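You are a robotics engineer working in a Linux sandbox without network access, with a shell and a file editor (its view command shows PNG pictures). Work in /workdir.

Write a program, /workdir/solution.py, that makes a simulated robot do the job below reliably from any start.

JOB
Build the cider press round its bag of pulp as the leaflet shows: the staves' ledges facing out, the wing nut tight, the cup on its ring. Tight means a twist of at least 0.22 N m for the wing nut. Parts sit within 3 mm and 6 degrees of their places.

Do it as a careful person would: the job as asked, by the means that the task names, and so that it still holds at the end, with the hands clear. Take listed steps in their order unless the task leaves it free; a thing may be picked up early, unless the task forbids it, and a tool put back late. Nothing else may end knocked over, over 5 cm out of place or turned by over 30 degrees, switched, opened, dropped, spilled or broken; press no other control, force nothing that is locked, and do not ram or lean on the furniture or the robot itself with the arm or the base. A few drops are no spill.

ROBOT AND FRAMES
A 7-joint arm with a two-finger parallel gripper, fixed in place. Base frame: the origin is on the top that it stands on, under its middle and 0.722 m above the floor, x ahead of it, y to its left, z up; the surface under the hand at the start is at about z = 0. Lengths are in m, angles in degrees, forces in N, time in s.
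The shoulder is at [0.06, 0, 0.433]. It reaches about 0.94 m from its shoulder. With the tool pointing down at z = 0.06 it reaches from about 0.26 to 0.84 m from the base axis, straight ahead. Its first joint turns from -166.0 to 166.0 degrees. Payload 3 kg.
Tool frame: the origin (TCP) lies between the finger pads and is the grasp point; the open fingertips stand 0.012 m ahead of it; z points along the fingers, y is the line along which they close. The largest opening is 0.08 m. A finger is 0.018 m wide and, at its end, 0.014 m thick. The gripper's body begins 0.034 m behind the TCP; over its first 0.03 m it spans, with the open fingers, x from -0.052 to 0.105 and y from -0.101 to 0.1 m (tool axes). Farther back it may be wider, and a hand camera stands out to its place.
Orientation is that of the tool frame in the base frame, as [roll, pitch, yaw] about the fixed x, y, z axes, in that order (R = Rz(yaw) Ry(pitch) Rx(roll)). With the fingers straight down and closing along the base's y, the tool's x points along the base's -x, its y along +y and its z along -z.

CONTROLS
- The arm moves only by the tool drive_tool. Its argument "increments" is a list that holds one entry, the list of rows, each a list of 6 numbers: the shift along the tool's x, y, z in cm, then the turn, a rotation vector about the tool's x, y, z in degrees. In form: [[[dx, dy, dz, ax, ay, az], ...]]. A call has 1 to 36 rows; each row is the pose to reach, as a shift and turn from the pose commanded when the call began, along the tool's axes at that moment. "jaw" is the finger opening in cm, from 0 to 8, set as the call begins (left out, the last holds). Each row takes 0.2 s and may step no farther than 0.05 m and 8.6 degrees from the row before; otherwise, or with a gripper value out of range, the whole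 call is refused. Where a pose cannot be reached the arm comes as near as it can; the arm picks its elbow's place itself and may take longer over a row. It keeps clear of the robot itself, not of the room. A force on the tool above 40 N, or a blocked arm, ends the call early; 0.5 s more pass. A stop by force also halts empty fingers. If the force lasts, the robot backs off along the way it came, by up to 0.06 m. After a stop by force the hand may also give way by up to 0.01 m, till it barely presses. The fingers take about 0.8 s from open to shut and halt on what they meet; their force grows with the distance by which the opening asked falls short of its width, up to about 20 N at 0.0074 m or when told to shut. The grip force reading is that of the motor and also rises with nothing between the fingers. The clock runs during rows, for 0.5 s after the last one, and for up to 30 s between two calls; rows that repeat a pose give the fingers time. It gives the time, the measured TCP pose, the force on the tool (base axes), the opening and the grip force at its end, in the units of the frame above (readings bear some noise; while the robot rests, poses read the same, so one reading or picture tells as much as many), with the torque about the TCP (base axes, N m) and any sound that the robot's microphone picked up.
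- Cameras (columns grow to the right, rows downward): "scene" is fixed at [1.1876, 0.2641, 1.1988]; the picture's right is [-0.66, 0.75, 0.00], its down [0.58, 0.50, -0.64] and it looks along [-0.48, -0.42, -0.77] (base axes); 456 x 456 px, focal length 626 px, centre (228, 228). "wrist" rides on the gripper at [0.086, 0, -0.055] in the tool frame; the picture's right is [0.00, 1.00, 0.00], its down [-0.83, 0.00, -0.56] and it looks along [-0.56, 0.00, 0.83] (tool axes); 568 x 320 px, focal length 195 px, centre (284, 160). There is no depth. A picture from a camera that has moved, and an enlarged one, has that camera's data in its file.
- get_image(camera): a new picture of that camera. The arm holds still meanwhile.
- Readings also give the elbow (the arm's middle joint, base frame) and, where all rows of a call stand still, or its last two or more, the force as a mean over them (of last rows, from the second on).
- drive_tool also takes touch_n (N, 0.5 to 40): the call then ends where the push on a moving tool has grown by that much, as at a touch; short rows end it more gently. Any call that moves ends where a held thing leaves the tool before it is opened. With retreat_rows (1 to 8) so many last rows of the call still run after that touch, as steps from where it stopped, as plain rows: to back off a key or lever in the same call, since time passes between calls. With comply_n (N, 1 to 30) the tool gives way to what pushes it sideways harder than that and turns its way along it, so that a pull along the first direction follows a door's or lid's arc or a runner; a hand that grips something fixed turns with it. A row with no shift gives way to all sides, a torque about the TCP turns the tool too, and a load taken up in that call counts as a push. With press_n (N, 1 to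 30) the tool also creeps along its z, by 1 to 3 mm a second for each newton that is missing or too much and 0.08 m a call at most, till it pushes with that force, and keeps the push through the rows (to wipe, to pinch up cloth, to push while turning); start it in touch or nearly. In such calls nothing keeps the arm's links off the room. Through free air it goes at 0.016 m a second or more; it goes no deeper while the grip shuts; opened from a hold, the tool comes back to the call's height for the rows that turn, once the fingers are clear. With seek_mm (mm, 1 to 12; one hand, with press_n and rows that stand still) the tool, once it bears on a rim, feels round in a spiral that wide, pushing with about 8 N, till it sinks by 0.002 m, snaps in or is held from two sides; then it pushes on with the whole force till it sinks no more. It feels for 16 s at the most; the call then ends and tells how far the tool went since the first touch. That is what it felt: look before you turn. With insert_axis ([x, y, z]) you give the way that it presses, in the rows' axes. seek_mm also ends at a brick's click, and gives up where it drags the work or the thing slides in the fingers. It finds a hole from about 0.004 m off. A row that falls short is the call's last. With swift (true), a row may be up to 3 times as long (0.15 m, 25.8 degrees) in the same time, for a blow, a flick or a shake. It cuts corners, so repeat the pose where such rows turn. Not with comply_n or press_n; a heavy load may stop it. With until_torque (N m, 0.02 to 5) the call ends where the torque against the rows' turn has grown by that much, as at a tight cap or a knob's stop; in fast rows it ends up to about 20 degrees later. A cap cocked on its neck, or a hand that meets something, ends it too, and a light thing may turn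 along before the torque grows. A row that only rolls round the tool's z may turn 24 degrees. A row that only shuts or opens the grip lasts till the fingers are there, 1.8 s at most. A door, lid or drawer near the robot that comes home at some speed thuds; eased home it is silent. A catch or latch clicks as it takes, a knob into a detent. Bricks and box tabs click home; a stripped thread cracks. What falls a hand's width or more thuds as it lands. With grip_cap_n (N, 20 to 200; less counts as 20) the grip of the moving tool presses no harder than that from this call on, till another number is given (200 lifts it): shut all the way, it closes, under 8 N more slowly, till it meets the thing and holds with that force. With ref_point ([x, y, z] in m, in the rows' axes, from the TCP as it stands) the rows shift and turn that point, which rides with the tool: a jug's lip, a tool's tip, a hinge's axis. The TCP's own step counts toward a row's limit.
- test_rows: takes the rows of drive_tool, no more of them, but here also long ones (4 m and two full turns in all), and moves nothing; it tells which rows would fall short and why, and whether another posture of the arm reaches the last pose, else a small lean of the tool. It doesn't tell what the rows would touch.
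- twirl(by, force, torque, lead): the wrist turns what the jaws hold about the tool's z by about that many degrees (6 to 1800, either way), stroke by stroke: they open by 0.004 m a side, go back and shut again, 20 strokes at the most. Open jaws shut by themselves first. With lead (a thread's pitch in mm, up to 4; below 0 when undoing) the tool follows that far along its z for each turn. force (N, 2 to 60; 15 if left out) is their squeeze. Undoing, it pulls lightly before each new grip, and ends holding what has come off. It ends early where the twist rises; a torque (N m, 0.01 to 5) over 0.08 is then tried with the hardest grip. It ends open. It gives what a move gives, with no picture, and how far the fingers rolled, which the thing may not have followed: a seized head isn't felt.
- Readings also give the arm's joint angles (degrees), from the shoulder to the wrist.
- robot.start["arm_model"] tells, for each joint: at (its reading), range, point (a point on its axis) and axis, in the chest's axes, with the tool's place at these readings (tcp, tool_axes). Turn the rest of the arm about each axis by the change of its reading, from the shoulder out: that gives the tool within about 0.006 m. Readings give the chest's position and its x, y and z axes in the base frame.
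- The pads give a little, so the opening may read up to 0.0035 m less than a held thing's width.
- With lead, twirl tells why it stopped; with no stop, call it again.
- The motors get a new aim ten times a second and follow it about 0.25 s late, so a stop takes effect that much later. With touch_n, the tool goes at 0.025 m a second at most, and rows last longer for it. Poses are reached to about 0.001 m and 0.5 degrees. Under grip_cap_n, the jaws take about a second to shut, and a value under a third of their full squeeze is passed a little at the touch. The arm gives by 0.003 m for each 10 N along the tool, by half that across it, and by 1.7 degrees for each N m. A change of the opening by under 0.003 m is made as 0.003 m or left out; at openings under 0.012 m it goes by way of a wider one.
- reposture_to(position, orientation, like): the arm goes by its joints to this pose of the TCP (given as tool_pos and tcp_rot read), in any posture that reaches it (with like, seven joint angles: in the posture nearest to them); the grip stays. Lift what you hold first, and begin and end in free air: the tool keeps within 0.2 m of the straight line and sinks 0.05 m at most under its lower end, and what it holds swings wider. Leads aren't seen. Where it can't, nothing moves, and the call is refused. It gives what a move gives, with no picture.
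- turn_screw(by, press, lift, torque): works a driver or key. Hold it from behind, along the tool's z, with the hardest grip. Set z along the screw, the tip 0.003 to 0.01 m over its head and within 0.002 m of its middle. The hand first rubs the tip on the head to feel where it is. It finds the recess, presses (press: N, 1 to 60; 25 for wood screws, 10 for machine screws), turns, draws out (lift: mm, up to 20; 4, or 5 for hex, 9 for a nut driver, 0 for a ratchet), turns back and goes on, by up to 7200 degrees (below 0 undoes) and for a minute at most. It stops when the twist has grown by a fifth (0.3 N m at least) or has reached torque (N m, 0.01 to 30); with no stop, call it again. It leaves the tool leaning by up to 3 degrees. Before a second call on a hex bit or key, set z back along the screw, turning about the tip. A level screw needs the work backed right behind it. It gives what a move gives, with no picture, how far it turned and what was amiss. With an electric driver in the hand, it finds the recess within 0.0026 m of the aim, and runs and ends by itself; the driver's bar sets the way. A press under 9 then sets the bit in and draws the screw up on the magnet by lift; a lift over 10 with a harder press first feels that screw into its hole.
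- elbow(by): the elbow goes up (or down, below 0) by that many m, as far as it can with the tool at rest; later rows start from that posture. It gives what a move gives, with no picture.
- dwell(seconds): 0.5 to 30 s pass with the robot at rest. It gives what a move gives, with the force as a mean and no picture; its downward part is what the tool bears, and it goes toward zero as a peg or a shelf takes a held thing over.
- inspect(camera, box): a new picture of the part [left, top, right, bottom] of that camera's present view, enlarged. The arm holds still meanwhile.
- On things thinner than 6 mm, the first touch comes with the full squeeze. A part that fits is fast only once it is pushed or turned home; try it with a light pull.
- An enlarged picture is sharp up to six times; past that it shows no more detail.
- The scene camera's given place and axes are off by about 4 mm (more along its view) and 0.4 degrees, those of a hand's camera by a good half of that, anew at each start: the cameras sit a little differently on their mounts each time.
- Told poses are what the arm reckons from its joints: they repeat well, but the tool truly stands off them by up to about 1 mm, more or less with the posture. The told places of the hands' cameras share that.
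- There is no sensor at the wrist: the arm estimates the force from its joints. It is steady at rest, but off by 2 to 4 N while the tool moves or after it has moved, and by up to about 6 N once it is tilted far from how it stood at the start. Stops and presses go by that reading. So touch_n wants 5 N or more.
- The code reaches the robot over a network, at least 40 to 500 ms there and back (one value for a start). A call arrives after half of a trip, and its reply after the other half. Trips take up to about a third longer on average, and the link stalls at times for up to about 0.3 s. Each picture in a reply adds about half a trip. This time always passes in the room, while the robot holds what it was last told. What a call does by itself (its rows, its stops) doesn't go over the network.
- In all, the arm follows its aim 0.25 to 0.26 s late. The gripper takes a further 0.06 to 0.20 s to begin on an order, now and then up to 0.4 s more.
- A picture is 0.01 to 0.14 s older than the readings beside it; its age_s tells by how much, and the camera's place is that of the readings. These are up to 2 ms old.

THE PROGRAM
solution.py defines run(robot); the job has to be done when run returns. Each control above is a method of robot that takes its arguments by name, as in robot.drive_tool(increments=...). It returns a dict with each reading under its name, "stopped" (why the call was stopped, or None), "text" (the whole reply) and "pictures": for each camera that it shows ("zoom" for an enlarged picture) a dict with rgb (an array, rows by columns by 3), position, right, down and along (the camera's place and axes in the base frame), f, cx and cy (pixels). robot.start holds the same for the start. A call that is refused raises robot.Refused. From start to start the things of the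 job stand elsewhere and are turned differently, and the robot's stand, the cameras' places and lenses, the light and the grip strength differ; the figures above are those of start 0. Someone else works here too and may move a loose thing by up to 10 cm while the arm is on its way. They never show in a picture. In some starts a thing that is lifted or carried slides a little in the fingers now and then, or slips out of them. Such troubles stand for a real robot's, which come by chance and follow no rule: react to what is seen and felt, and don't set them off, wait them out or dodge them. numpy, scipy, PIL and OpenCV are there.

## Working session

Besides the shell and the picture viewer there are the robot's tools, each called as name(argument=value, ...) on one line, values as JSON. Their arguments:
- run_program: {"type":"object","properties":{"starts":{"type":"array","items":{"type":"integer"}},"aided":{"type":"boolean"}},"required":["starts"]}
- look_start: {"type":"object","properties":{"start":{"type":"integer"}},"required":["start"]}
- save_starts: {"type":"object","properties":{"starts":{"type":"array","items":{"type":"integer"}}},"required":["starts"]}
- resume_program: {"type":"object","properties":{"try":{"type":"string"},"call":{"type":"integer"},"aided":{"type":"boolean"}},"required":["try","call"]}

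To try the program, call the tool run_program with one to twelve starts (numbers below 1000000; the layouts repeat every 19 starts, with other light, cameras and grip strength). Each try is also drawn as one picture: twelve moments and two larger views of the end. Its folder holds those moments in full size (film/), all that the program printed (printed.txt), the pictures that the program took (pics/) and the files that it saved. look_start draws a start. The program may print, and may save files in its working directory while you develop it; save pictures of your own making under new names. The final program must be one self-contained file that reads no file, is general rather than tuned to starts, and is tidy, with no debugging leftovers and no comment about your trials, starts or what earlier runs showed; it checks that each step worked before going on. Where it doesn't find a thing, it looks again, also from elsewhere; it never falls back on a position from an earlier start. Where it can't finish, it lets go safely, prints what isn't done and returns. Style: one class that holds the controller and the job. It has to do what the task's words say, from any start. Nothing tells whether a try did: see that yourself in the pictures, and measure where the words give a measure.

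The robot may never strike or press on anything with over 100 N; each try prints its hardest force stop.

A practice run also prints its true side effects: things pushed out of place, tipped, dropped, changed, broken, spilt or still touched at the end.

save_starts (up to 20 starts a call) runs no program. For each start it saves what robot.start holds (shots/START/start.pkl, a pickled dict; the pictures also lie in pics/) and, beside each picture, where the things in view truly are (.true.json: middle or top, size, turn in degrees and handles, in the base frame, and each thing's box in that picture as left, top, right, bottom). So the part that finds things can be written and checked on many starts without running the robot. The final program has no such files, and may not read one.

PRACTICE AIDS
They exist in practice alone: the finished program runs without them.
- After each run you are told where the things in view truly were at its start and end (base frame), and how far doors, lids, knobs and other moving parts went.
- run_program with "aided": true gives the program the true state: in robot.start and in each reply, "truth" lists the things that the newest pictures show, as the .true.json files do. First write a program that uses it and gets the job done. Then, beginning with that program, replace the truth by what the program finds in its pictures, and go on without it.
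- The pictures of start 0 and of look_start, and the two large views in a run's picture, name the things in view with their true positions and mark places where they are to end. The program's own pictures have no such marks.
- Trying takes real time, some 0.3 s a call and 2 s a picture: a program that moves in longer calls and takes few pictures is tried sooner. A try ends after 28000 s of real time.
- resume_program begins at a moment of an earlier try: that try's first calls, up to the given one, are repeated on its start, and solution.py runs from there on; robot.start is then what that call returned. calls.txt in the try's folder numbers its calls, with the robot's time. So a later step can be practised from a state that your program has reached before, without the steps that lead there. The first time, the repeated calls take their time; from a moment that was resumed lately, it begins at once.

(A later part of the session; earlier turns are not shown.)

View /workdir/pics/views.png

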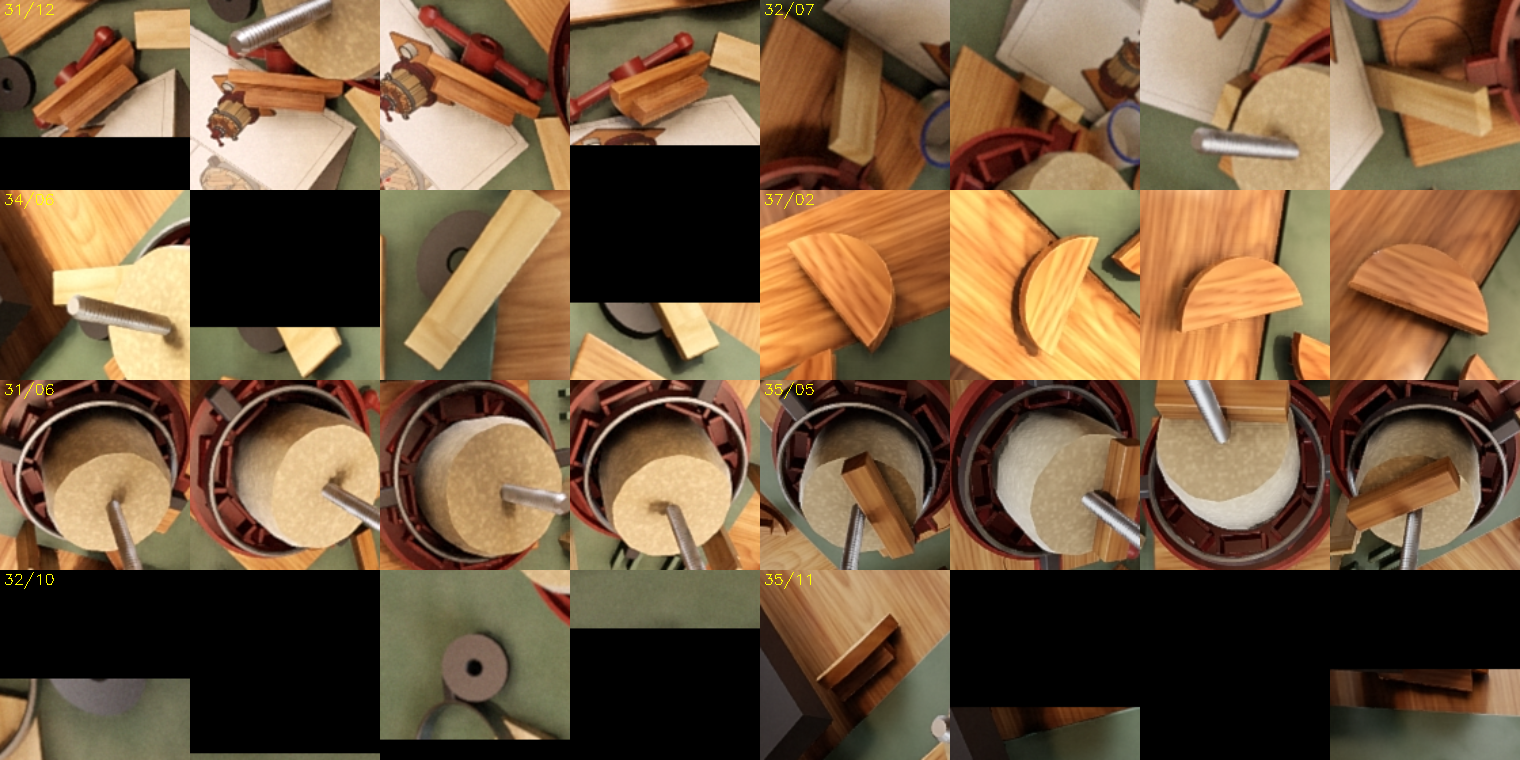

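```bash
cd /workdir; export OMP_NUM_THREADS=1 OPENBLAS_NUM_THREADS=1; python3 - <<'E'
import sys; sys.path.insert(0,'/workdir/dev')
from ed import *
sub('p5_find','''

def is_green(''','''OVERTURNED = {
    "half plate": [(turn(Y, lean), 360, 8) for lean in (138.5, 180, -125.2, -90)],
    "wing nut": [(turn(X, 90), 360, 5), (turn(X, 180), 180, 5)],
    "cup": [(turn(Y, 85.5), 360, 8), (turn(Y, 180), 1, 1)],
}


def is_green(''')
sub('p5_find','def overlap(a, b):\n    """Whether two things would take up the same room."""','def overlap(a, b, depth=MM):\n    """Whether two things would cut into each other by more than the depth."""')
sub('p5_find','.min(1, initial=0.0) < -MM) >','.min(1, initial=0.0) < -depth) >')
cut('p5_find','def find_lost(',None,'''def find_lost(name, guesses, views, cells, height, known, mat, rng):
    """The three best fits of a lost part: at the guesses, in its plain rests or, failing these, lying anyhow."""
    def borne(thing, slack=0.008):
        depth = sinking(thing, mat)
        return depth < slack and (depth > -slack or clearance(thing.shape, thing.pose, clutter) < slack)

    def fits_in(thing):
        return borne(thing, 0.006) and not any(overlap(thing, other, 0.0025) for other in known)

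    clutter, fits = make_clutter(known), [examine(make_thing(name, at), views, known, mat, rng) for at in guesses]
    fits = [t for t in fits if not any(overlap(t, other) for other in known if other.name == name)]
    fits += find_parts({name: 1}, views, cells, known, mat, rng)
    if views and name != "stand" and not best_apart(fits, 1, CERTAIN):
        overturned = propose(name, OVERTURNED.get(name, []), edge_planes(views, cells, mat), cells, 30)[:20]
        fallen = [make_thing(name, shift(z=ground(mat, carry(at, SHAPES[name].centre))) @ at) for _, at in overturned]
        fallen += islice(filter(borne, (make_thing(name, at) for at in propose_fallen(name, views, cells, height, known, rng))), 80)
        fallen = list(filter(fits_in, [refit(t, views, known, leeway(3, 3, 4, 4), rng) for t in fallen]))
        fallen = [refit(spun(t, axis, a), views, known, leeway(2, 2, 4, 3), rng)
                  for t in best_apart(fallen, 5, POSSIBLE) for axis, a in ((X, 0), (X, 180), (Z, -15), (Z, 15))]
        fits += [examine(righted(t), views, known, mat, rng) for t in best_apart(filter(fits_in, fallen), 3, POSSIBLE)]
    return [righted(t) for t in best_apart(filter(borne, fits), 3, POSSIBLE)]
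''')
sub('t_odd',"odd='35/04 33/13 37/03 32/03 38/03 31/13 32/10 35/11 37/02 37/01 34/02 34/01 32/01 31/12 35/05 34/05 32/05 36/06 31/06 35/06 35/07 37/10 33/07 33/10 34/06 34/07 32/07 36/08 38/08 38/07 34/03 36/03 31/03'","odd='35/04 33/13 37/03 32/03 38/03 31/13 37/02 37/01 34/02 34/01 32/01 31/12 34/05 32/05 36/06 35/06 35/07 37/10 33/07 33/10 34/07 32/07 36/08 38/08 38/07 31/03'")
E
cat > /tmp/h.py <<'E'
import sys; sys.path.insert(0,'/workdir/dev')
from t_odd import *
name,V,K,c,t,same=get('a42'); rng=np.random.default_rng(0)
at=next(propose_fallen(name,V,lattice(pose(c),.18,.18,CELL),.245,K,rng)); f=refit(make_thing(name,at),V,K,leeway(3,3,4,4),rng)
print(f.support,sinking(f,K[1]),clearance(f.shape,f.pose,make_clutter(K)),[k.name for k in K],len(SHAPES['mat'].skin),np.unique((1000*SHAPES['mat'].skin[:,2]).round())[:12])
E
python3 /tmp/h.py; sed -n '/^def make_shape/,/^def /p' dev/p1_geom.py | grep -n "above" | cut -c1-200
```

```text
0.8558891283717704 -0.014293935724938053 -0.0016126912 ['pedestal', 'mat', 'stand', 'hoop', 'half plate', 'half plate', 'wing nut', 'cup', 'disc', 'block', 'block', 'stave', 'stave', 'stave', 'stave', 'stave', 'stave', 'stave'] 11670 [11. 12. 13. 14. 15. 16. 18. 19. 20. 21. 22. 23.]
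1:def make_shape(solids, unseen=(), circles=(), piece=6, grain=4, above=-np.inf):
46:    shape.skin = shape.skin[shape.skin[:, 2] > above * MM]
```

```bash
cd /workdir; tools/odd.sh; SEED=1 tools/odd.sh
```

```text
31/12 half p d128 seen4 16s 0.47 e98 | 0.45 e27 | 0.40 e48 MISS
32/07 stave  d 61 seen4 15s 0.46 e42 | 0.40 e164 | 0.33 e152 MISS
33/10 stave  d 93 seen4 1s 0.81 e80* MISS
34/02 half p d 81 seen4 18s 0.35 e165 | 0.34 e57 MISS
34/05 hoop   d  1 seen0 22s 0.52 e6 | 0.35 e118 | 0.31 e124 WEAK
37/03 cup    d 51 seen4 13s 0.52 e2 WEAK
a44 hoop   d 19 seen4 21s 0.36 e152 MISS
a49 half p d126 seen4 17s 0.80 e46 MISS
b49 half p d126 seen4 18s 0.75 e46 | 0.36 e181 | 0.32 e197 MISS
good: 22 of 31, mean s 16.2581
31/12 half p d128 seen4 15s 0.64 e122 | 0.44 e21 | 0.42 e97 MISS
32/03 cup    d  0 seen4 15s 0.49 e10 WEAK
32/07 stave  d 61 seen4 14s 0.47 e44 | 0.42 e62 | 0.41 e133 MISS
33/10 stave  d 93 seen4 1s 0.81 e80* MISS
34/05 hoop   d  1 seen0 22s 0.50 e6 | 0.34 e129 | 0.34 e116 WEAK
37/03 cup    d 51 seen4 15s 0.52 e2 WEAK
a44 hoop   d 19 seen4 19s 0.33 e107 MISS
a49 half p d126 seen4 16s 0.80 e46 | 0.33 e103 | 0.32 e97 MISS
b49 half p d126 seen4 16s 0.75 e46 | 0.33 e197 | 0.32 e190 MISS
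good: 22 of 31, mean s 15.3871
```

```bash
cd /workdir; export OMP_NUM_THREADS=1 OPENBLAS_NUM_THREADS=1; cat >> dev/t_state.py <<'E'
def jobview(run,pattern):
    """job as it was at the first logged view after that log line; returns job, part"""
    R=glob.glob('/workdir/runs/%s*'%run)[0]; L=open(R+'/log.txt').read(); n=int(L[L.index(pattern):].split('[view ')[1].split(']')[0])
    d=pickle.load(open('%s/v%03d.pk'%(R,n),'rb'))
    job=CiderPress(Record(start=pickle.load(open('/workdir/shots/0/start.pkl','rb'))))
    part=make_thing(*d['things'][0]); job.things=[make_thing(*t) for t in d['others']]+[part]
    job.mat,job.stand=job.things[1],next(t for t in job.things if t.name=='stand'); return job,part
def sketch(job,part,S=1500,half=.17):
    c=middle_of(part); n=int(2*half*S); im=np.full((n,n,3),255,np.uint8)
    def px(p): return np.c_[(half-(p[:,1]-c[1]))*S,(half-(p[:,0]-c[0]))*S].astype(np.int32)
    cv2.polylines(im,[px(carry(job.mat.pose,np.array([[-.469,-.259,0],[.469,-.259,0],[.469,.259,0],[-.469,.259,0]])))],True,(0,160,0),1)
    for t in job.things:
        P=carry(t.pose,t.shape.skin); P=P[P[:,2]<.29]; P=P[np.argsort(P[:,2])]
        for p,q in zip(P,px(P)):
            if 0<=q.min() and q.max()<n: cv2.circle(im,tuple(q.tolist()),2,(0,0,255) if t is part else (int(min(255,p[2]*2500)),int(200-min(200,p[2]*1500)),0),-1)
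    cv2.line(im,(n//2,n//2),tuple(px(np.array([[.06,0]]))[0].tolist()),(150,150,150)); return cv2.copyMakeBorder(im,1,1,1,1,0)
E
cat > /tmp/w.py <<'E'
import sys; sys.path.insert(0,'/workdir/dev')
from t_state import *
C=[jobview('022_start49','== 646 stave'),jobview('022_start49','== 742 stave'),jobview('022_start51','== 274 half')]
j=getjob('022_start51',1); C.append((j,next(t for t in j.things if t.name=='wing nut')))
for j,p in C: j.caution=.3; why(j,p)
grid([sketch(j,p,1200) for j,p in C],4,'pics/views.png')
E
python3 /tmp/w.py | cut -c1-200 | grep -v "^   hand -"
```

```text
stave [466.  245.3  15.5][-6. 90.  0.] ik,hand,served: {(True, False, False): 370, (False, False, False): 8}
stave [469.  284.5  15.5][23.1 90.   0. ] ik,hand,served: {(True, False, False): 371, (True, True, True): 7}
   hand 7.6 tilt 20 w 32 [-9.5  0.  25. ] 68 True
   hand 7.6 tilt 20 w 32 [-9.5  0.  25. ] 61 True
   hand 4.6 tilt 10 w 32 [-9.5  0.  25. ] 37 True
   hand 4.6 tilt 10 w 32 [-9.5  0.  25. ] 35 True
half plate [ 75.4 312.7   1.9][179.  -53.2  63.6] ik,hand,served: {(True, False, False): 48}
wing nut [149.4 618.7  24.5][ 91.1 -15.3  -7.2] ik,hand,served: {(True, False, False): 12}
```

View /workdir/pics/views.png

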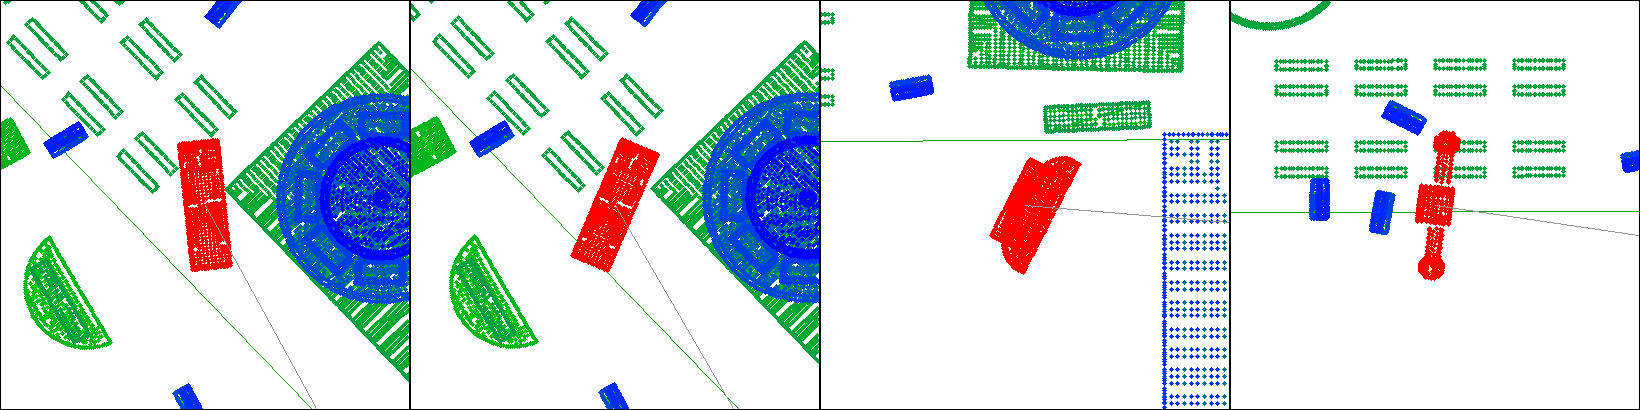

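```bash
cd /workdir; export OMP_NUM_THREADS=1 OPENBLAS_NUM_THREADS=1; cat > /tmp/w.py <<'E'
import sys; sys.path.insert(0,'/workdir/dev')
from t_state import *
for pat in ('== 674 stave','== 696 stave','== 742 stave','== 778 stave','== 801 stave'):
  j,p=jobview('022_start49',pat); seat=LEAFLET[0]; out=[]
  for j.caution in (1,.6,.3):
    cl=j.clutter(p); start=site(p.pose); n=sum(j.served(p.name,start,g,cl) is not None for g in grips_for(p.name))
    spot=j.free_spot(p,cl); lv=[j.stages(p,seat,spot,a) for a in (squared(p.pose),UPRIGHT)]
    out.append((j.caution,n,bool(j.best_move(p.name,start,lv[0],cl)),bool(j.chain(p.name,start,[*lv,j.seats(seat)],cl))))
  print(pat,out)
E
python3 /tmp/w.py
```

```text
== 674 stave [(1, 7, False, False), (0.6, 7, False, False), (0.3, 7, False, False)]
== 696 stave [(1, 23, False, False), (0.6, 25, False, False), (0.3, 25, False, False)]
== 742 stave [(1, 6, False, False), (0.6, 7, False, False), (0.3, 7, False, False)]
== 778 stave [(1, 10, False, False), (0.6, 14, False, False), (0.3, 20, False, False)]
== 801 stave [(1, 35, False, False), (0.6, 38, False, False), (0.3, 40, False, False)]
```

```bash
cd /workdir; export OMP_NUM_THREADS=1 OPENBLAS_NUM_THREADS=1; cat > /tmp/w.py <<'E'
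import sys; sys.path.insert(0,'/workdir/dev')
from t_state import *
j,p=jobview('022_start49','== 801 stave'); seat=LEAFLET[0]; cl=j.clutter(p); start=site(p.pose)
spot=j.free_spot(p,cl); S=j.stages(p,seat,spot,squared(p.pose)); print(spot,show(p.pose),show(S[0].pose),show(squared(p.pose)))
g=[g for g in grips_for(p.name) if j.served(p.name,start,g,cl)][0]
for s in S[:12:3]:
    tool=s.pose@g.pose; print(show(tool),j.hand_room(tool,.04,cl,70),len(j.postures(tool)),j.reach(cl,tool@shift(z=-.06),tool) is not None, j.served(p.name,s,g,cl) is not None)
E
python3 /tmp/w.py
```

```text
[ 0.57 -0.02  0.01] [448.  304.6  15.5][30. 90.  0.] [524.8   1.5  15.5][30. 90.  0.] [0. 0. 0.][30. 90.  0.]
[568.1 -23.5  22.5][180.   0. -30.] -0.015510485 26 False False
[569.  -27.   22.5][180.   0.  60.] -0.021464035 20 False False
[572.4 -26.   22.5][180.   0. 150.] -0.009792089 27 True False
[571.5 -22.6  22.5][-180.    0. -120.] -0.023590267 23 False False
```

```bash
cd /workdir; export OMP_NUM_THREADS=1 OPENBLAS_NUM_THREADS=1; python3 - <<'E'
import sys; sys.path.insert(0,'/workdir/dev')
from ed import *
sub('p7_plan','''        room = np.minimum(cKDTree(clutter.marks[:2].T).query(spots[:, :2])[0], 0.15)
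''','''        near, near_tall = (cKDTree(clutter.marks[:2, clutter.marks[2] > height].T).query(spots[:, :2])[0] for height in (-1, 0.06))
        room = np.minimum(np.minimum(near, near_tall - 0.05), 0.12)
''')
sub('p7_plan','self.random.normal(0, 0.004, len(spots))','self.random.normal(0, 0.005 / self.caution, len(spots))')
sub('p7_plan','''            rounds = [([last.thing], caution, (0, 1, 1)[:2 * last.depth - 1]) for caution in (1.0, 0.6)] + rounds
''','''            rounds = [([last.thing], caution, (0, 1, 1)[:2 * last.depth - 1]) for caution in (1.0, 0.6)] + rounds
        elif last and not last.goal:
            rounds = [([last.thing], caution, (0, 1, 1, 2)) for caution in (1.0, 0.6)] + rounds
''')
sub('p7_plan','''            for thing, _, clutter in starts if parts is things else ():
                move = self.plan_tip(thing, clutter) or self.plan_drag(thing, clutter)
''','''            for thing, _, clutter in starts:
                move = self.plan_tip(thing, clutter) or parts is things and self.plan_drag(thing, clutter)
''')
sub('p4b_grips','''    heights = carry(squared(at), corners)[:, 2]
''','''    heights = carry(squared(at) if gap(squared(at), at)[1] < 25 else at, corners)[:, 2]
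''')
sub('p4b_grips','top = carry(at, corners[heights > heights.max() - MM])','top = carry(at, corners[heights > heights.max() - 2 * MM])')
sub('p4b_grips','np.linalg.svd(top - top.mean(0))[2][:2]','np.linalg.svd(top - top.mean(0))[2][:2]')
sub('p8_job','''        thing.lost = True
        if self.feel(shift(z=-0.005) @ start''','''        thing.lost, self.shunned = True, [*self.shunned, start]
        if self.feel(shift(z=-0.005) @ start''')
# test harness
sub('tiptest',"        seat=next(s for s in LEAFLET if s.name==name); C=job.candidates(name,None); part=C[rng.integers(len(C))]\n        if part.lost: continue\n","        seat=next(s for s in LEAFLET if s.name==name); C=job.candidates(name,None)\n        if not C: continue\n        part=C[rng.integers(len(C))]\n")
sub('tiptest',"                if part.pose is NOWHERE: job.things.remove(part)\n","                job.things=[t for t in job.things if t.pose is not NOWHERE]\n")
sub('tiptest',"job.deliver(None if move.goal.seat else move.goal,seat)","job.deliver(move.goal if move and move.goal and not move.goal.seat else None,seat)")
sub('tiptest',"names=['half plate']*3+['wing nut']*3+['stave']*5+['cup']","names=['half plate']*3+['wing nut']*2+['stave']*6+['cup']")
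sub('tiptest',"rng.uniform(.13,.22)*Z","rng.uniform(.10,.18)*Z")
E
cat > /tmp/w.py <<'E'
import sys; sys.path.insert(0,'/workdir/dev')
from t_state import *
for r,pat,k in (('49','== 646 stave',0),('49','== 674 stave',0),('49','== 801 stave',0),('51','== 274 half',9)):
  j,p=jobview('022_start'+r,pat); m=j.plan([p],LEAFLET[k]); print(pat,j.caution,(m.depth,show(m.goal.pose)) if m.goal else ('drag',show(m.tools[0]),show(m.end),m.opening))
E
python3 /tmp/w.py; cat tools/plan_all.sh
```

```text
== 646 stave 1.0 ('drag', '[539.8 259.8  35.1][180. -10.  96.]', '[442.3 282.   15.5][18. 90.  0.]', 0.05)
== 674 stave 0.3 ('drag', '[537.4 252.   36.1][ 180.   -20.  -112.9]', '[475.3 299.8  15.5][34.9 90.   0. ]', 0.05)
== 801 stave 1.0 (2, '[546.5 429.3   6.5][180.  90.   0.]')
== 274 half 1.0 ('drag', '[ 86.7 335.7  56.4][ 180.   -20.  -117.2]', '[ 85.8 344.3  -6.9][-117.4  -90.     0. ]', 0.012)
#!/bin/bash
cd /workdir; export OMP_NUM_THREADS=1 OPENBLAS_NUM_THREADS=1
printf '%s\n' ${@:-$(seq 0 18)} | timeout 570 xargs -P2 -n1 python3 dev/t_plan.py 2>&1 | grep -E "^[0-9]|Error" | sort -n | uniq | cut -c1-220
```

```bash
cd /workdir; export OMP_NUM_THREADS=1 OPENBLAS_NUM_THREADS=1; cat > /tmp/w.py <<'E'
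import sys; sys.path.insert(0,'/workdir/dev')
from t_state import *
j,p=jobview('022_start49','== 674 stave'); seat=LEAFLET[0]; cl=j.clutter(p); start=site(p.pose)
for k in range(4):
    spot=j.free_spot(p,cl); lv=[j.stages(p,seat,spot,a) for a in (squared(p.pose),UPRIGHT)]
    m=j.best_move(p.name,start,lv[0],cl); m2=m and j.best_move(p.name,m.goal,lv[1],cl); m3=m2 and j.best_move(p.name,m2.goal,j.seats(seat),cl)
    print(spot,[x and (round(x.pick.cost,1),round(x.cost,1)) for x in (m,m2,m3)])
print([t.name for t in j.things],[show(t.pose) for t in j.things if t.name=='stand'])
print([min((g.cost+d.cost for g in grips_for('stave') if g.final for d in [j.served('stave',j.seats(s)[0],g,cl)] if d),default=None) for s in LEAFLET[:2]])
E
python3 /tmp/w.py
```

```text
[ 0.54 -0.05  0.01] [None, None, None]
[0.42 0.36 0.  ] [None, None, None]
[0.49 0.43 0.  ] [(1.6, 6.0), None, None]
[0.49 0.43 0.  ] [(1.6, 6.0), None, None]
['pedestal', 'mat', 'stand', 'hoop', 'half plate', 'half plate', 'cup', 'disc', 'block', 'block', 'stave', 'stave', 'stave', 'stave', 'stave', 'stave', 'stave', 'stave'] ['[523.6 103.5   9.4][   0.    -0.  -136.2]']
[3.801501172014359, 2.940723311438879]
```

```bash
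cd /workdir; ls; wc -l dev/p*.py; cat dev/p7_plan.py
```

```text
data
dev
pics
runs
shots
solution.py
start0
tools
   202 dev/p1_geom.py
    69 dev/p2_arm.py
   187 dev/p3_vision.py
   108 dev/p4_shapes.py
   151 dev/p4b_grips.py
   340 dev/p5_find.py
   289 dev/p6_control.py
   251 dev/p7_plan.py
   494 dev/p8_job.py
  2091 total

    # ------------------------------------------------------------ choosing grips

    def station(self, name, ways, grip, clutter, seated):
        """How the hand can serve a part at the end of one of its ways: come or go open, go or come loaded."""
        tool = ways[0][-1] @ grip.pose
        if tool[2, 2] > -0.45 or not clears_part(name, grip):
            return None
        least, options = self.caution * (1.3 if seated else 2.5) * MM, []
        for play in (0.002, 0.004) if seated else (0.0035, 0.006, 0.01):
            opening = min(grip.width + 2 * play, 0.08)
            room = self.hand_room(tool, opening, clutter, 70)
            if room < least:
                break
            options.append((0.006 / room + (0.002 if seated else 0.006) / play, opening, room))
        if not options or not len(self.postures(tool)):
            return None
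        cost, opening, room = min(options)
        cost += 2 * (1 + tool[2, 2]) + 2 * (seated and name == "stave" and grip.pose[0, 0] < 0)
        for rank, way in enumerate(ways):
            parts = [twisted(a, twist_between(a, b) * share) for a, b in zip(way, way[1:]) for share in (0, 0.4, 0.7, 0.9)]
            if any(self.hand_room(at @ grip.pose, grip.width, clutter) < least for at in parts):
                continue
            if name != "cup" and seated or self.lifts_clear(name, parts, way[-1], clutter):
                for back in (0.1, 0.06):
                    joints = self.reach(clutter, tool @ shift(z=-back), tool, *[at @ grip.pose for at in way[-2::-1]])
                    if joints is not None:
                        cost += self.strain(joints).max() + 0.3 * rank + 5 * (0.1 - back)
                        return Record(way=way, opening=opening, room=room, back=back, joints=joints, cost=cost)
        return None

    def reach(self, clutter, *tools):
        """The easiest postures that take the tool through those poses, from the first in free air."""
        shunned = any(np.less(gap(tool, other), (0.02, 12)).all() for tool in tools for other in self.shunned)
        if not shunned and self.air(tools[0][None], clutter)[0] > 0.01 * self.caution - 0.014:
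            joints = self.postures(*tools)
            for row in joints[:len(joints) * 3 // 4 + 1:len(joints) // 16 + 1]:
                if self.arm_room(row, clutter).min() > 0.01 * self.caution:
                    return row
        return None

    def lifts_clear(self, name, poses, rest, clutter):
        least = min(clearance(SHAPES[name], rest, clutter) - MM, 0.004)
        return all(clearance(SHAPES[name], at, clutter) >= least for at in poses)

    def ways_to(self, at, grip):
        """Ways by which a loose part can come down to that pose, or be lifted from it."""
        back = -(at @ grip.pose)[:3, 2] * (X + Y)
        raised = [[shift(z=height) @ at, at] for height in (0.13, 0.07)]
        return raised + [[pose(0.1 * back + 0.09 * Z) @ at, pose(0.05 * back + 0.012 * Z) @ at, shift(z=0.008) @ at, at]]

    def served(self, name, site, grip, clutter):
        key = (site.pose @ grip.pose + 1).round(4).tobytes()
        if key not in site.stations:
            site.stations[key] = self.station(name, site.ways or self.ways_to(site.pose, grip), grip, clutter, bool(site.seat))
        return site.stations[key]

    def best_move(self, name, start, goals, clutter):
        """The best grip and ways to take a part from its start to one of the goals."""
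        best, tried = None, 0
        for grip in grips_for(name):
            if best and (tried > 30 or grip.cost + 2 > best.cost):
                break
            if goals[0].seat and not grip.final:
                continue
            pick = self.served(name, start, grip, clutter)
            for goal in goals if pick else ():
                if best and grip.cost + pick.cost + 0.9 > best.cost:
                    break
                drop = self.served(name, goal, grip, clutter)
                if drop and (not best or grip.cost + pick.cost + drop.cost < best.cost):
                    best = Record(grip=grip, pick=pick, drop=drop, goal=goal, cost=grip.cost + pick.cost + drop.cost)
            tried += bool(pick and best)
        return best

    def chain(self, name, start, levels, clutter):
        """The first of the moves that take a part through one site of each level, with the cost of the worst."""
        stages = levels[0]
        while stages:
            move = self.best_move(name, start, stages, clutter)
            if not move or len(levels) == 1:
                return move
            after = self.chain(name, move.goal, levels[1:], clutter)
            if after and after.pick.cost < 5:
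                move.cost = max(move.cost, after.cost)
                return move
            stages = [stage for stage in stages if stage.stations is not move.goal.stations]
        return None

    def free_spot(self, thing, clutter):
        """A level, handy place with room all round, to set a part down and grip it anew."""
        spots = lattice(self.mat.pose @ shift(0, 0.07), 0.45, 0.3, 0.02).reshape(-1, 3)
        border = 0.1 if thing.name == "hoop" else 0.06
        spots = spots[ground(self.mat, spots, border) == ground(self.mat, spots, -border)]
        spots[:, 2] = ground(self.mat, spots)
        near, near_tall = (cKDTree(clutter.marks[:2, clutter.marks[2] > height].T).query(spots[:, :2])[0] for height in (-1, 0.06))
        room = np.minimum(np.minimum(near, near_tall - 0.05), 0.12)
        reach = np.linalg.norm((spots - SHOULDER)[:, :2], axis=1)
        return spots[np.argmax(room - 3 * (reach - 0.52) ** 2 + self.random.normal(0, 0.005 / self.caution, len(spots)))]

    def stages(self, thing, seat, spot, attitude):
        """Sites for the part at that spot, at all turns."""
        rest, stations = resting(thing.shape, attitude), {}
        if thing.name in ROUND and abs(attitude[2, 2]) > 0.7:
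            return [site(pose(spot) @ rest @ twin, stations=stations) for twin in seat.twins]
        return [site(pose(spot) @ turn(Z, yaw) @ rest) for yaw in range(0, 360, 30)]

    def seats(self, seat):
        """Sites for a part in its seat, each way round that it fits."""
        stand, stations = self.stand.pose, {}
        return [site(stand @ seat.pose @ twin, [[stand @ at @ twin for at in way] for way in seat.ways], seat, stations)
                for twin in seat.twins]

    def plan_drop(self, goal, seat):
        """How to put the part down as it lies in the fingers: at the goal if that can be done, else on a free spot."""
        part, clutter = self.held, self.clutter()
        grip = Record(pose=inverse(self.hold), width=self.grip.width, clear=True)
        choices = [self.seats(seat) if goal.seat else [site(goal.pose)]] if goal else []
        for attitude in (UPRIGHT, squared(part.pose)) * 3:
            choices.append(self.stages(part, seat, self.free_spot(part, clutter), attitude))
        for sites, self.caution in product(choices, (1.0, 0.6, 0.3)):
            drops = [Record(**vars(drop), goal=place) for place in sites
                     for drop in [self.station(part.name, place.ways or self.ways_to(place.pose, grip), grip, clutter,
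                                               bool(place.seat))] if drop]
            for drop in sorted(drops, key=lambda d: d.cost + np.abs(d.joints[-1] - self.joints).max() / 300)[:2]:
                if self.route(self.joints, drop.joints[-1], clutter):
                    return drop
        raise Impasse(f"there is nowhere to put the {part.name} down")

    def plan(self, things, seat, last=None):
        """The next move toward filling the seat, and the part that it is for.

        A part goes straight to the seat if it can, else by way of free spots, else it is first tipped up or dragged clear.
        What the last move was meant to make possible is tried first.
        """
        name, rounds = seat.name, [(things, caution, (0, 1, 1, 2)) for caution in (1.0, 0.6, 0.3)]
        if last and last.goal and not last.goal.seat:
            rounds = [([last.thing], caution, (0, 1, 1)[:2 * last.depth - 1]) for caution in (1.0, 0.6)] + rounds
        elif last and not last.goal:
            rounds = [([last.thing], caution, (0, 1, 1, 2)) for caution in (1.0, 0.6)] + rounds
        for parts, self.caution, depths in rounds:
            seats, clutter = self.seats(seat), self.clutter(*parts)
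            easiest = min((grip.cost + drop.cost for grip in grips_for(name) if grip.final for goal in seats[:4]
                           for drop in [self.served(name, goal, grip, clutter)] if drop), default=None)
            if easiest is None:
                continue
            starts = [(thing, site(thing.pose), self.clutter(thing)) for thing in parts]
            options = []
            for depth, (thing, start, clutter) in product(depths, starts):
                spot, attitudes = self.free_spot(thing, clutter), [squared(thing.pose), UPRIGHT][2 - depth:]
                levels = [self.stages(thing, seat, spot, attitude) for attitude in attitudes]
                move = self.chain(name, start, [*levels, seats], clutter)
                if move:
                    move.thing, move.depth, move.cost = thing, depth, move.cost + 2.5 * depth
                    options.append(move)
                    if move.cost < easiest + 5 + 2.5 * depth:
                        break
            if options:
                return min(options, key=lambda option: option.cost)
            for thing, _, clutter in starts:
                move = self.plan_tip(thing, clutter) or parts is things and self.plan_drag(thing, clutter)
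                if move:
                    return move
        raise Impasse(f"there is no way to bring a {name} to its place")

    def plan_tip(self, thing, clutter):
        """A move that sets an overturned part down at such a lean that it falls toward upright when let go."""
        shape, start, spot = thing.shape, site(thing.pose), self.free_spot(thing, clutter)
        leans = () if thing.name == "stave" else range(10, int(angle(thing.pose[:3, 2], Z)) - 20, 5)
        for lean, axis in product(leans, (Y, -Y, X, -X)):
            rests = [resting(shape, turn(axis, lean + more)) for more in (-5, 0, 7)]
            if np.diff([carry(rest, shape.skin.mean(0))[2] for rest in rests]).min() > 0:
                sites = [site(pose(spot + 0.004 * Z) @ turn(Z, yaw) @ rests[1]) for yaw in range(0, 360, 30)]
                move = self.best_move(thing.name, start, sites, clutter)
                if move:
                    move.thing, move.depth = thing, 1
                    return move
        return None

    def cramp(self, name, at, clutter):
        """A rough measure of how much stands in the way of the plainest grips on a part at that pose."""
        grips = [grip for grip in grips_for(name) if at[2, :3] @ grip.pose[:3, 2] < -0.85]
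        counts = [np.sum(gaps_to(hand_shape(round(grip.width / MM) + 8, 70), at @ grip.pose, clutter.marks) < 0.008)
                  for grip in grips[::len(grips) // 14 + 1]]
        return np.sqrt(min(counts, default=0)) + 40 * max(0.28 - np.linalg.norm((at[:3, 3] - SHOULDER)[:2]), 0)

    def slides(self, name, at, clutter):
        """The free ways for a part over the ground, as lists of motions, each with whether it turns."""
        middle, corners = carry(at, SHAPES[name].centre), SHAPES[name].corners
        level = ground(self.mat, middle)
        for toward, speed, twist in product(range(0, 360, 30), (0.015, 0.005), (0,) if name in ROUND else (0, -12, 12)):
            motions = []
            for k in range(9 if twist or speed > 0.01 else 0):
                motion = pose(middle + k * speed * heading(toward)) @ turn(Z, k * twist) @ pose(-middle)
                if (ground(self.mat, carry(motion, middle), -0.01) < level * (k > 0)
                        or ground(self.mat, carry(motion @ at, corners)).max() > ground(self.mat, carry(at, corners)).max()
                        or not self.lifts_clear(name, [motion @ at], at, clutter)):
                    break
                motions.append(motion)
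            yield motions, bool(twist)

    def settled(self, name, at, clutter):
        """The pose, or the level one that a leaning part takes there if nothing props it up any more."""
        shape, middle = SHAPES[name], carry(at, SHAPES[name].centre)
        rest = pose(middle * (X + Y) + ground(self.mat, middle) * Z) @ resting(shape, squared(at))
        propped = gap(at, rest)[1] < 2 or on_brink(make_thing(name, rest), self.mat) or clearance(shape, rest, clutter) < 0
        return at if propped else rest

    def drags(self, name, at, clutter):
        """The drags that the arm can make, each with the best hold for it."""
        holds = []
        for tool, opening, firm in presses(name, at, int(1000 / self.caution ** 2), self.random):
            room = self.hand_room(tool, opening, clutter, 70)
            joints = self.reach(clutter, tool @ shift(z=-0.08), tool) if room > 0.004 * self.caution and len(holds) < 150 else None
            if joints is not None:
                holds.append((0.01 / room + self.strain(joints).max() + 3 * (1 + tool[2, 2]) - firm, tool, opening, firm))
        holds.sort(key=lambda hold: hold[0])
        for motions, turns in self.slides(name, at, clutter):
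            done = 1
            for _, tool, opening, _ in [hold for hold in holds if hold[3] or not turns][:25]:
                tools = list(takewhile(lambda t: self.hand_room(t, opening, clutter, 70) > 0.004 * self.caution,
                                       (motion @ tool for motion in motions)))
                joints = None
                while len(tools) > done and joints is None:
                    joints = self.reach(clutter, tool @ shift(z=-0.08), tool, tools[len(tools) // 2], tools[-1])
                    tools = tools[:-2] if joints is None else tools
                for k in range(done, len(tools)):
                    end = self.settled(name, motions[k] @ at, clutter)
                    yield Record(goal=None, tools=tools[:k + 1], opening=opening, end=end, joints=joints)
                done = max(done, len(tools))
                if done >= len(motions):
                    break

    def plan_drag(self, thing, clutter):
        """The first of the drags that bring a cramped part to where it can be gripped."""
        name, untried = thing.name, [(0, thing.pose, None)]
        for _ in range(5):
            if not untried:
                break
            _, at, first = untried.pop(0)
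            options = [(self.cramp(name, drag.end, clutter) + 0.2 * len(drag.tools)
                        + on_brink(make_thing(name, drag.end), self.mat), drag.end, first or drag)
                       for drag in self.drags(name, at, clutter)]
            for _, end, drag in sorted(options, key=lambda option: option[0])[:25]:
                picks = (self.served(name, site(end), grip, clutter) for grip in grips_for(name)[::3])
                if any(pick and pick.cost < 4 / self.caution for pick in picks):
                    drag.thing = thing
                    return drag
            untried = sorted([option for option in untried + options if np.greater(gap(option[1], at), (0.025, 20)).any()],
                             key=lambda option: option[0])
        return None
```

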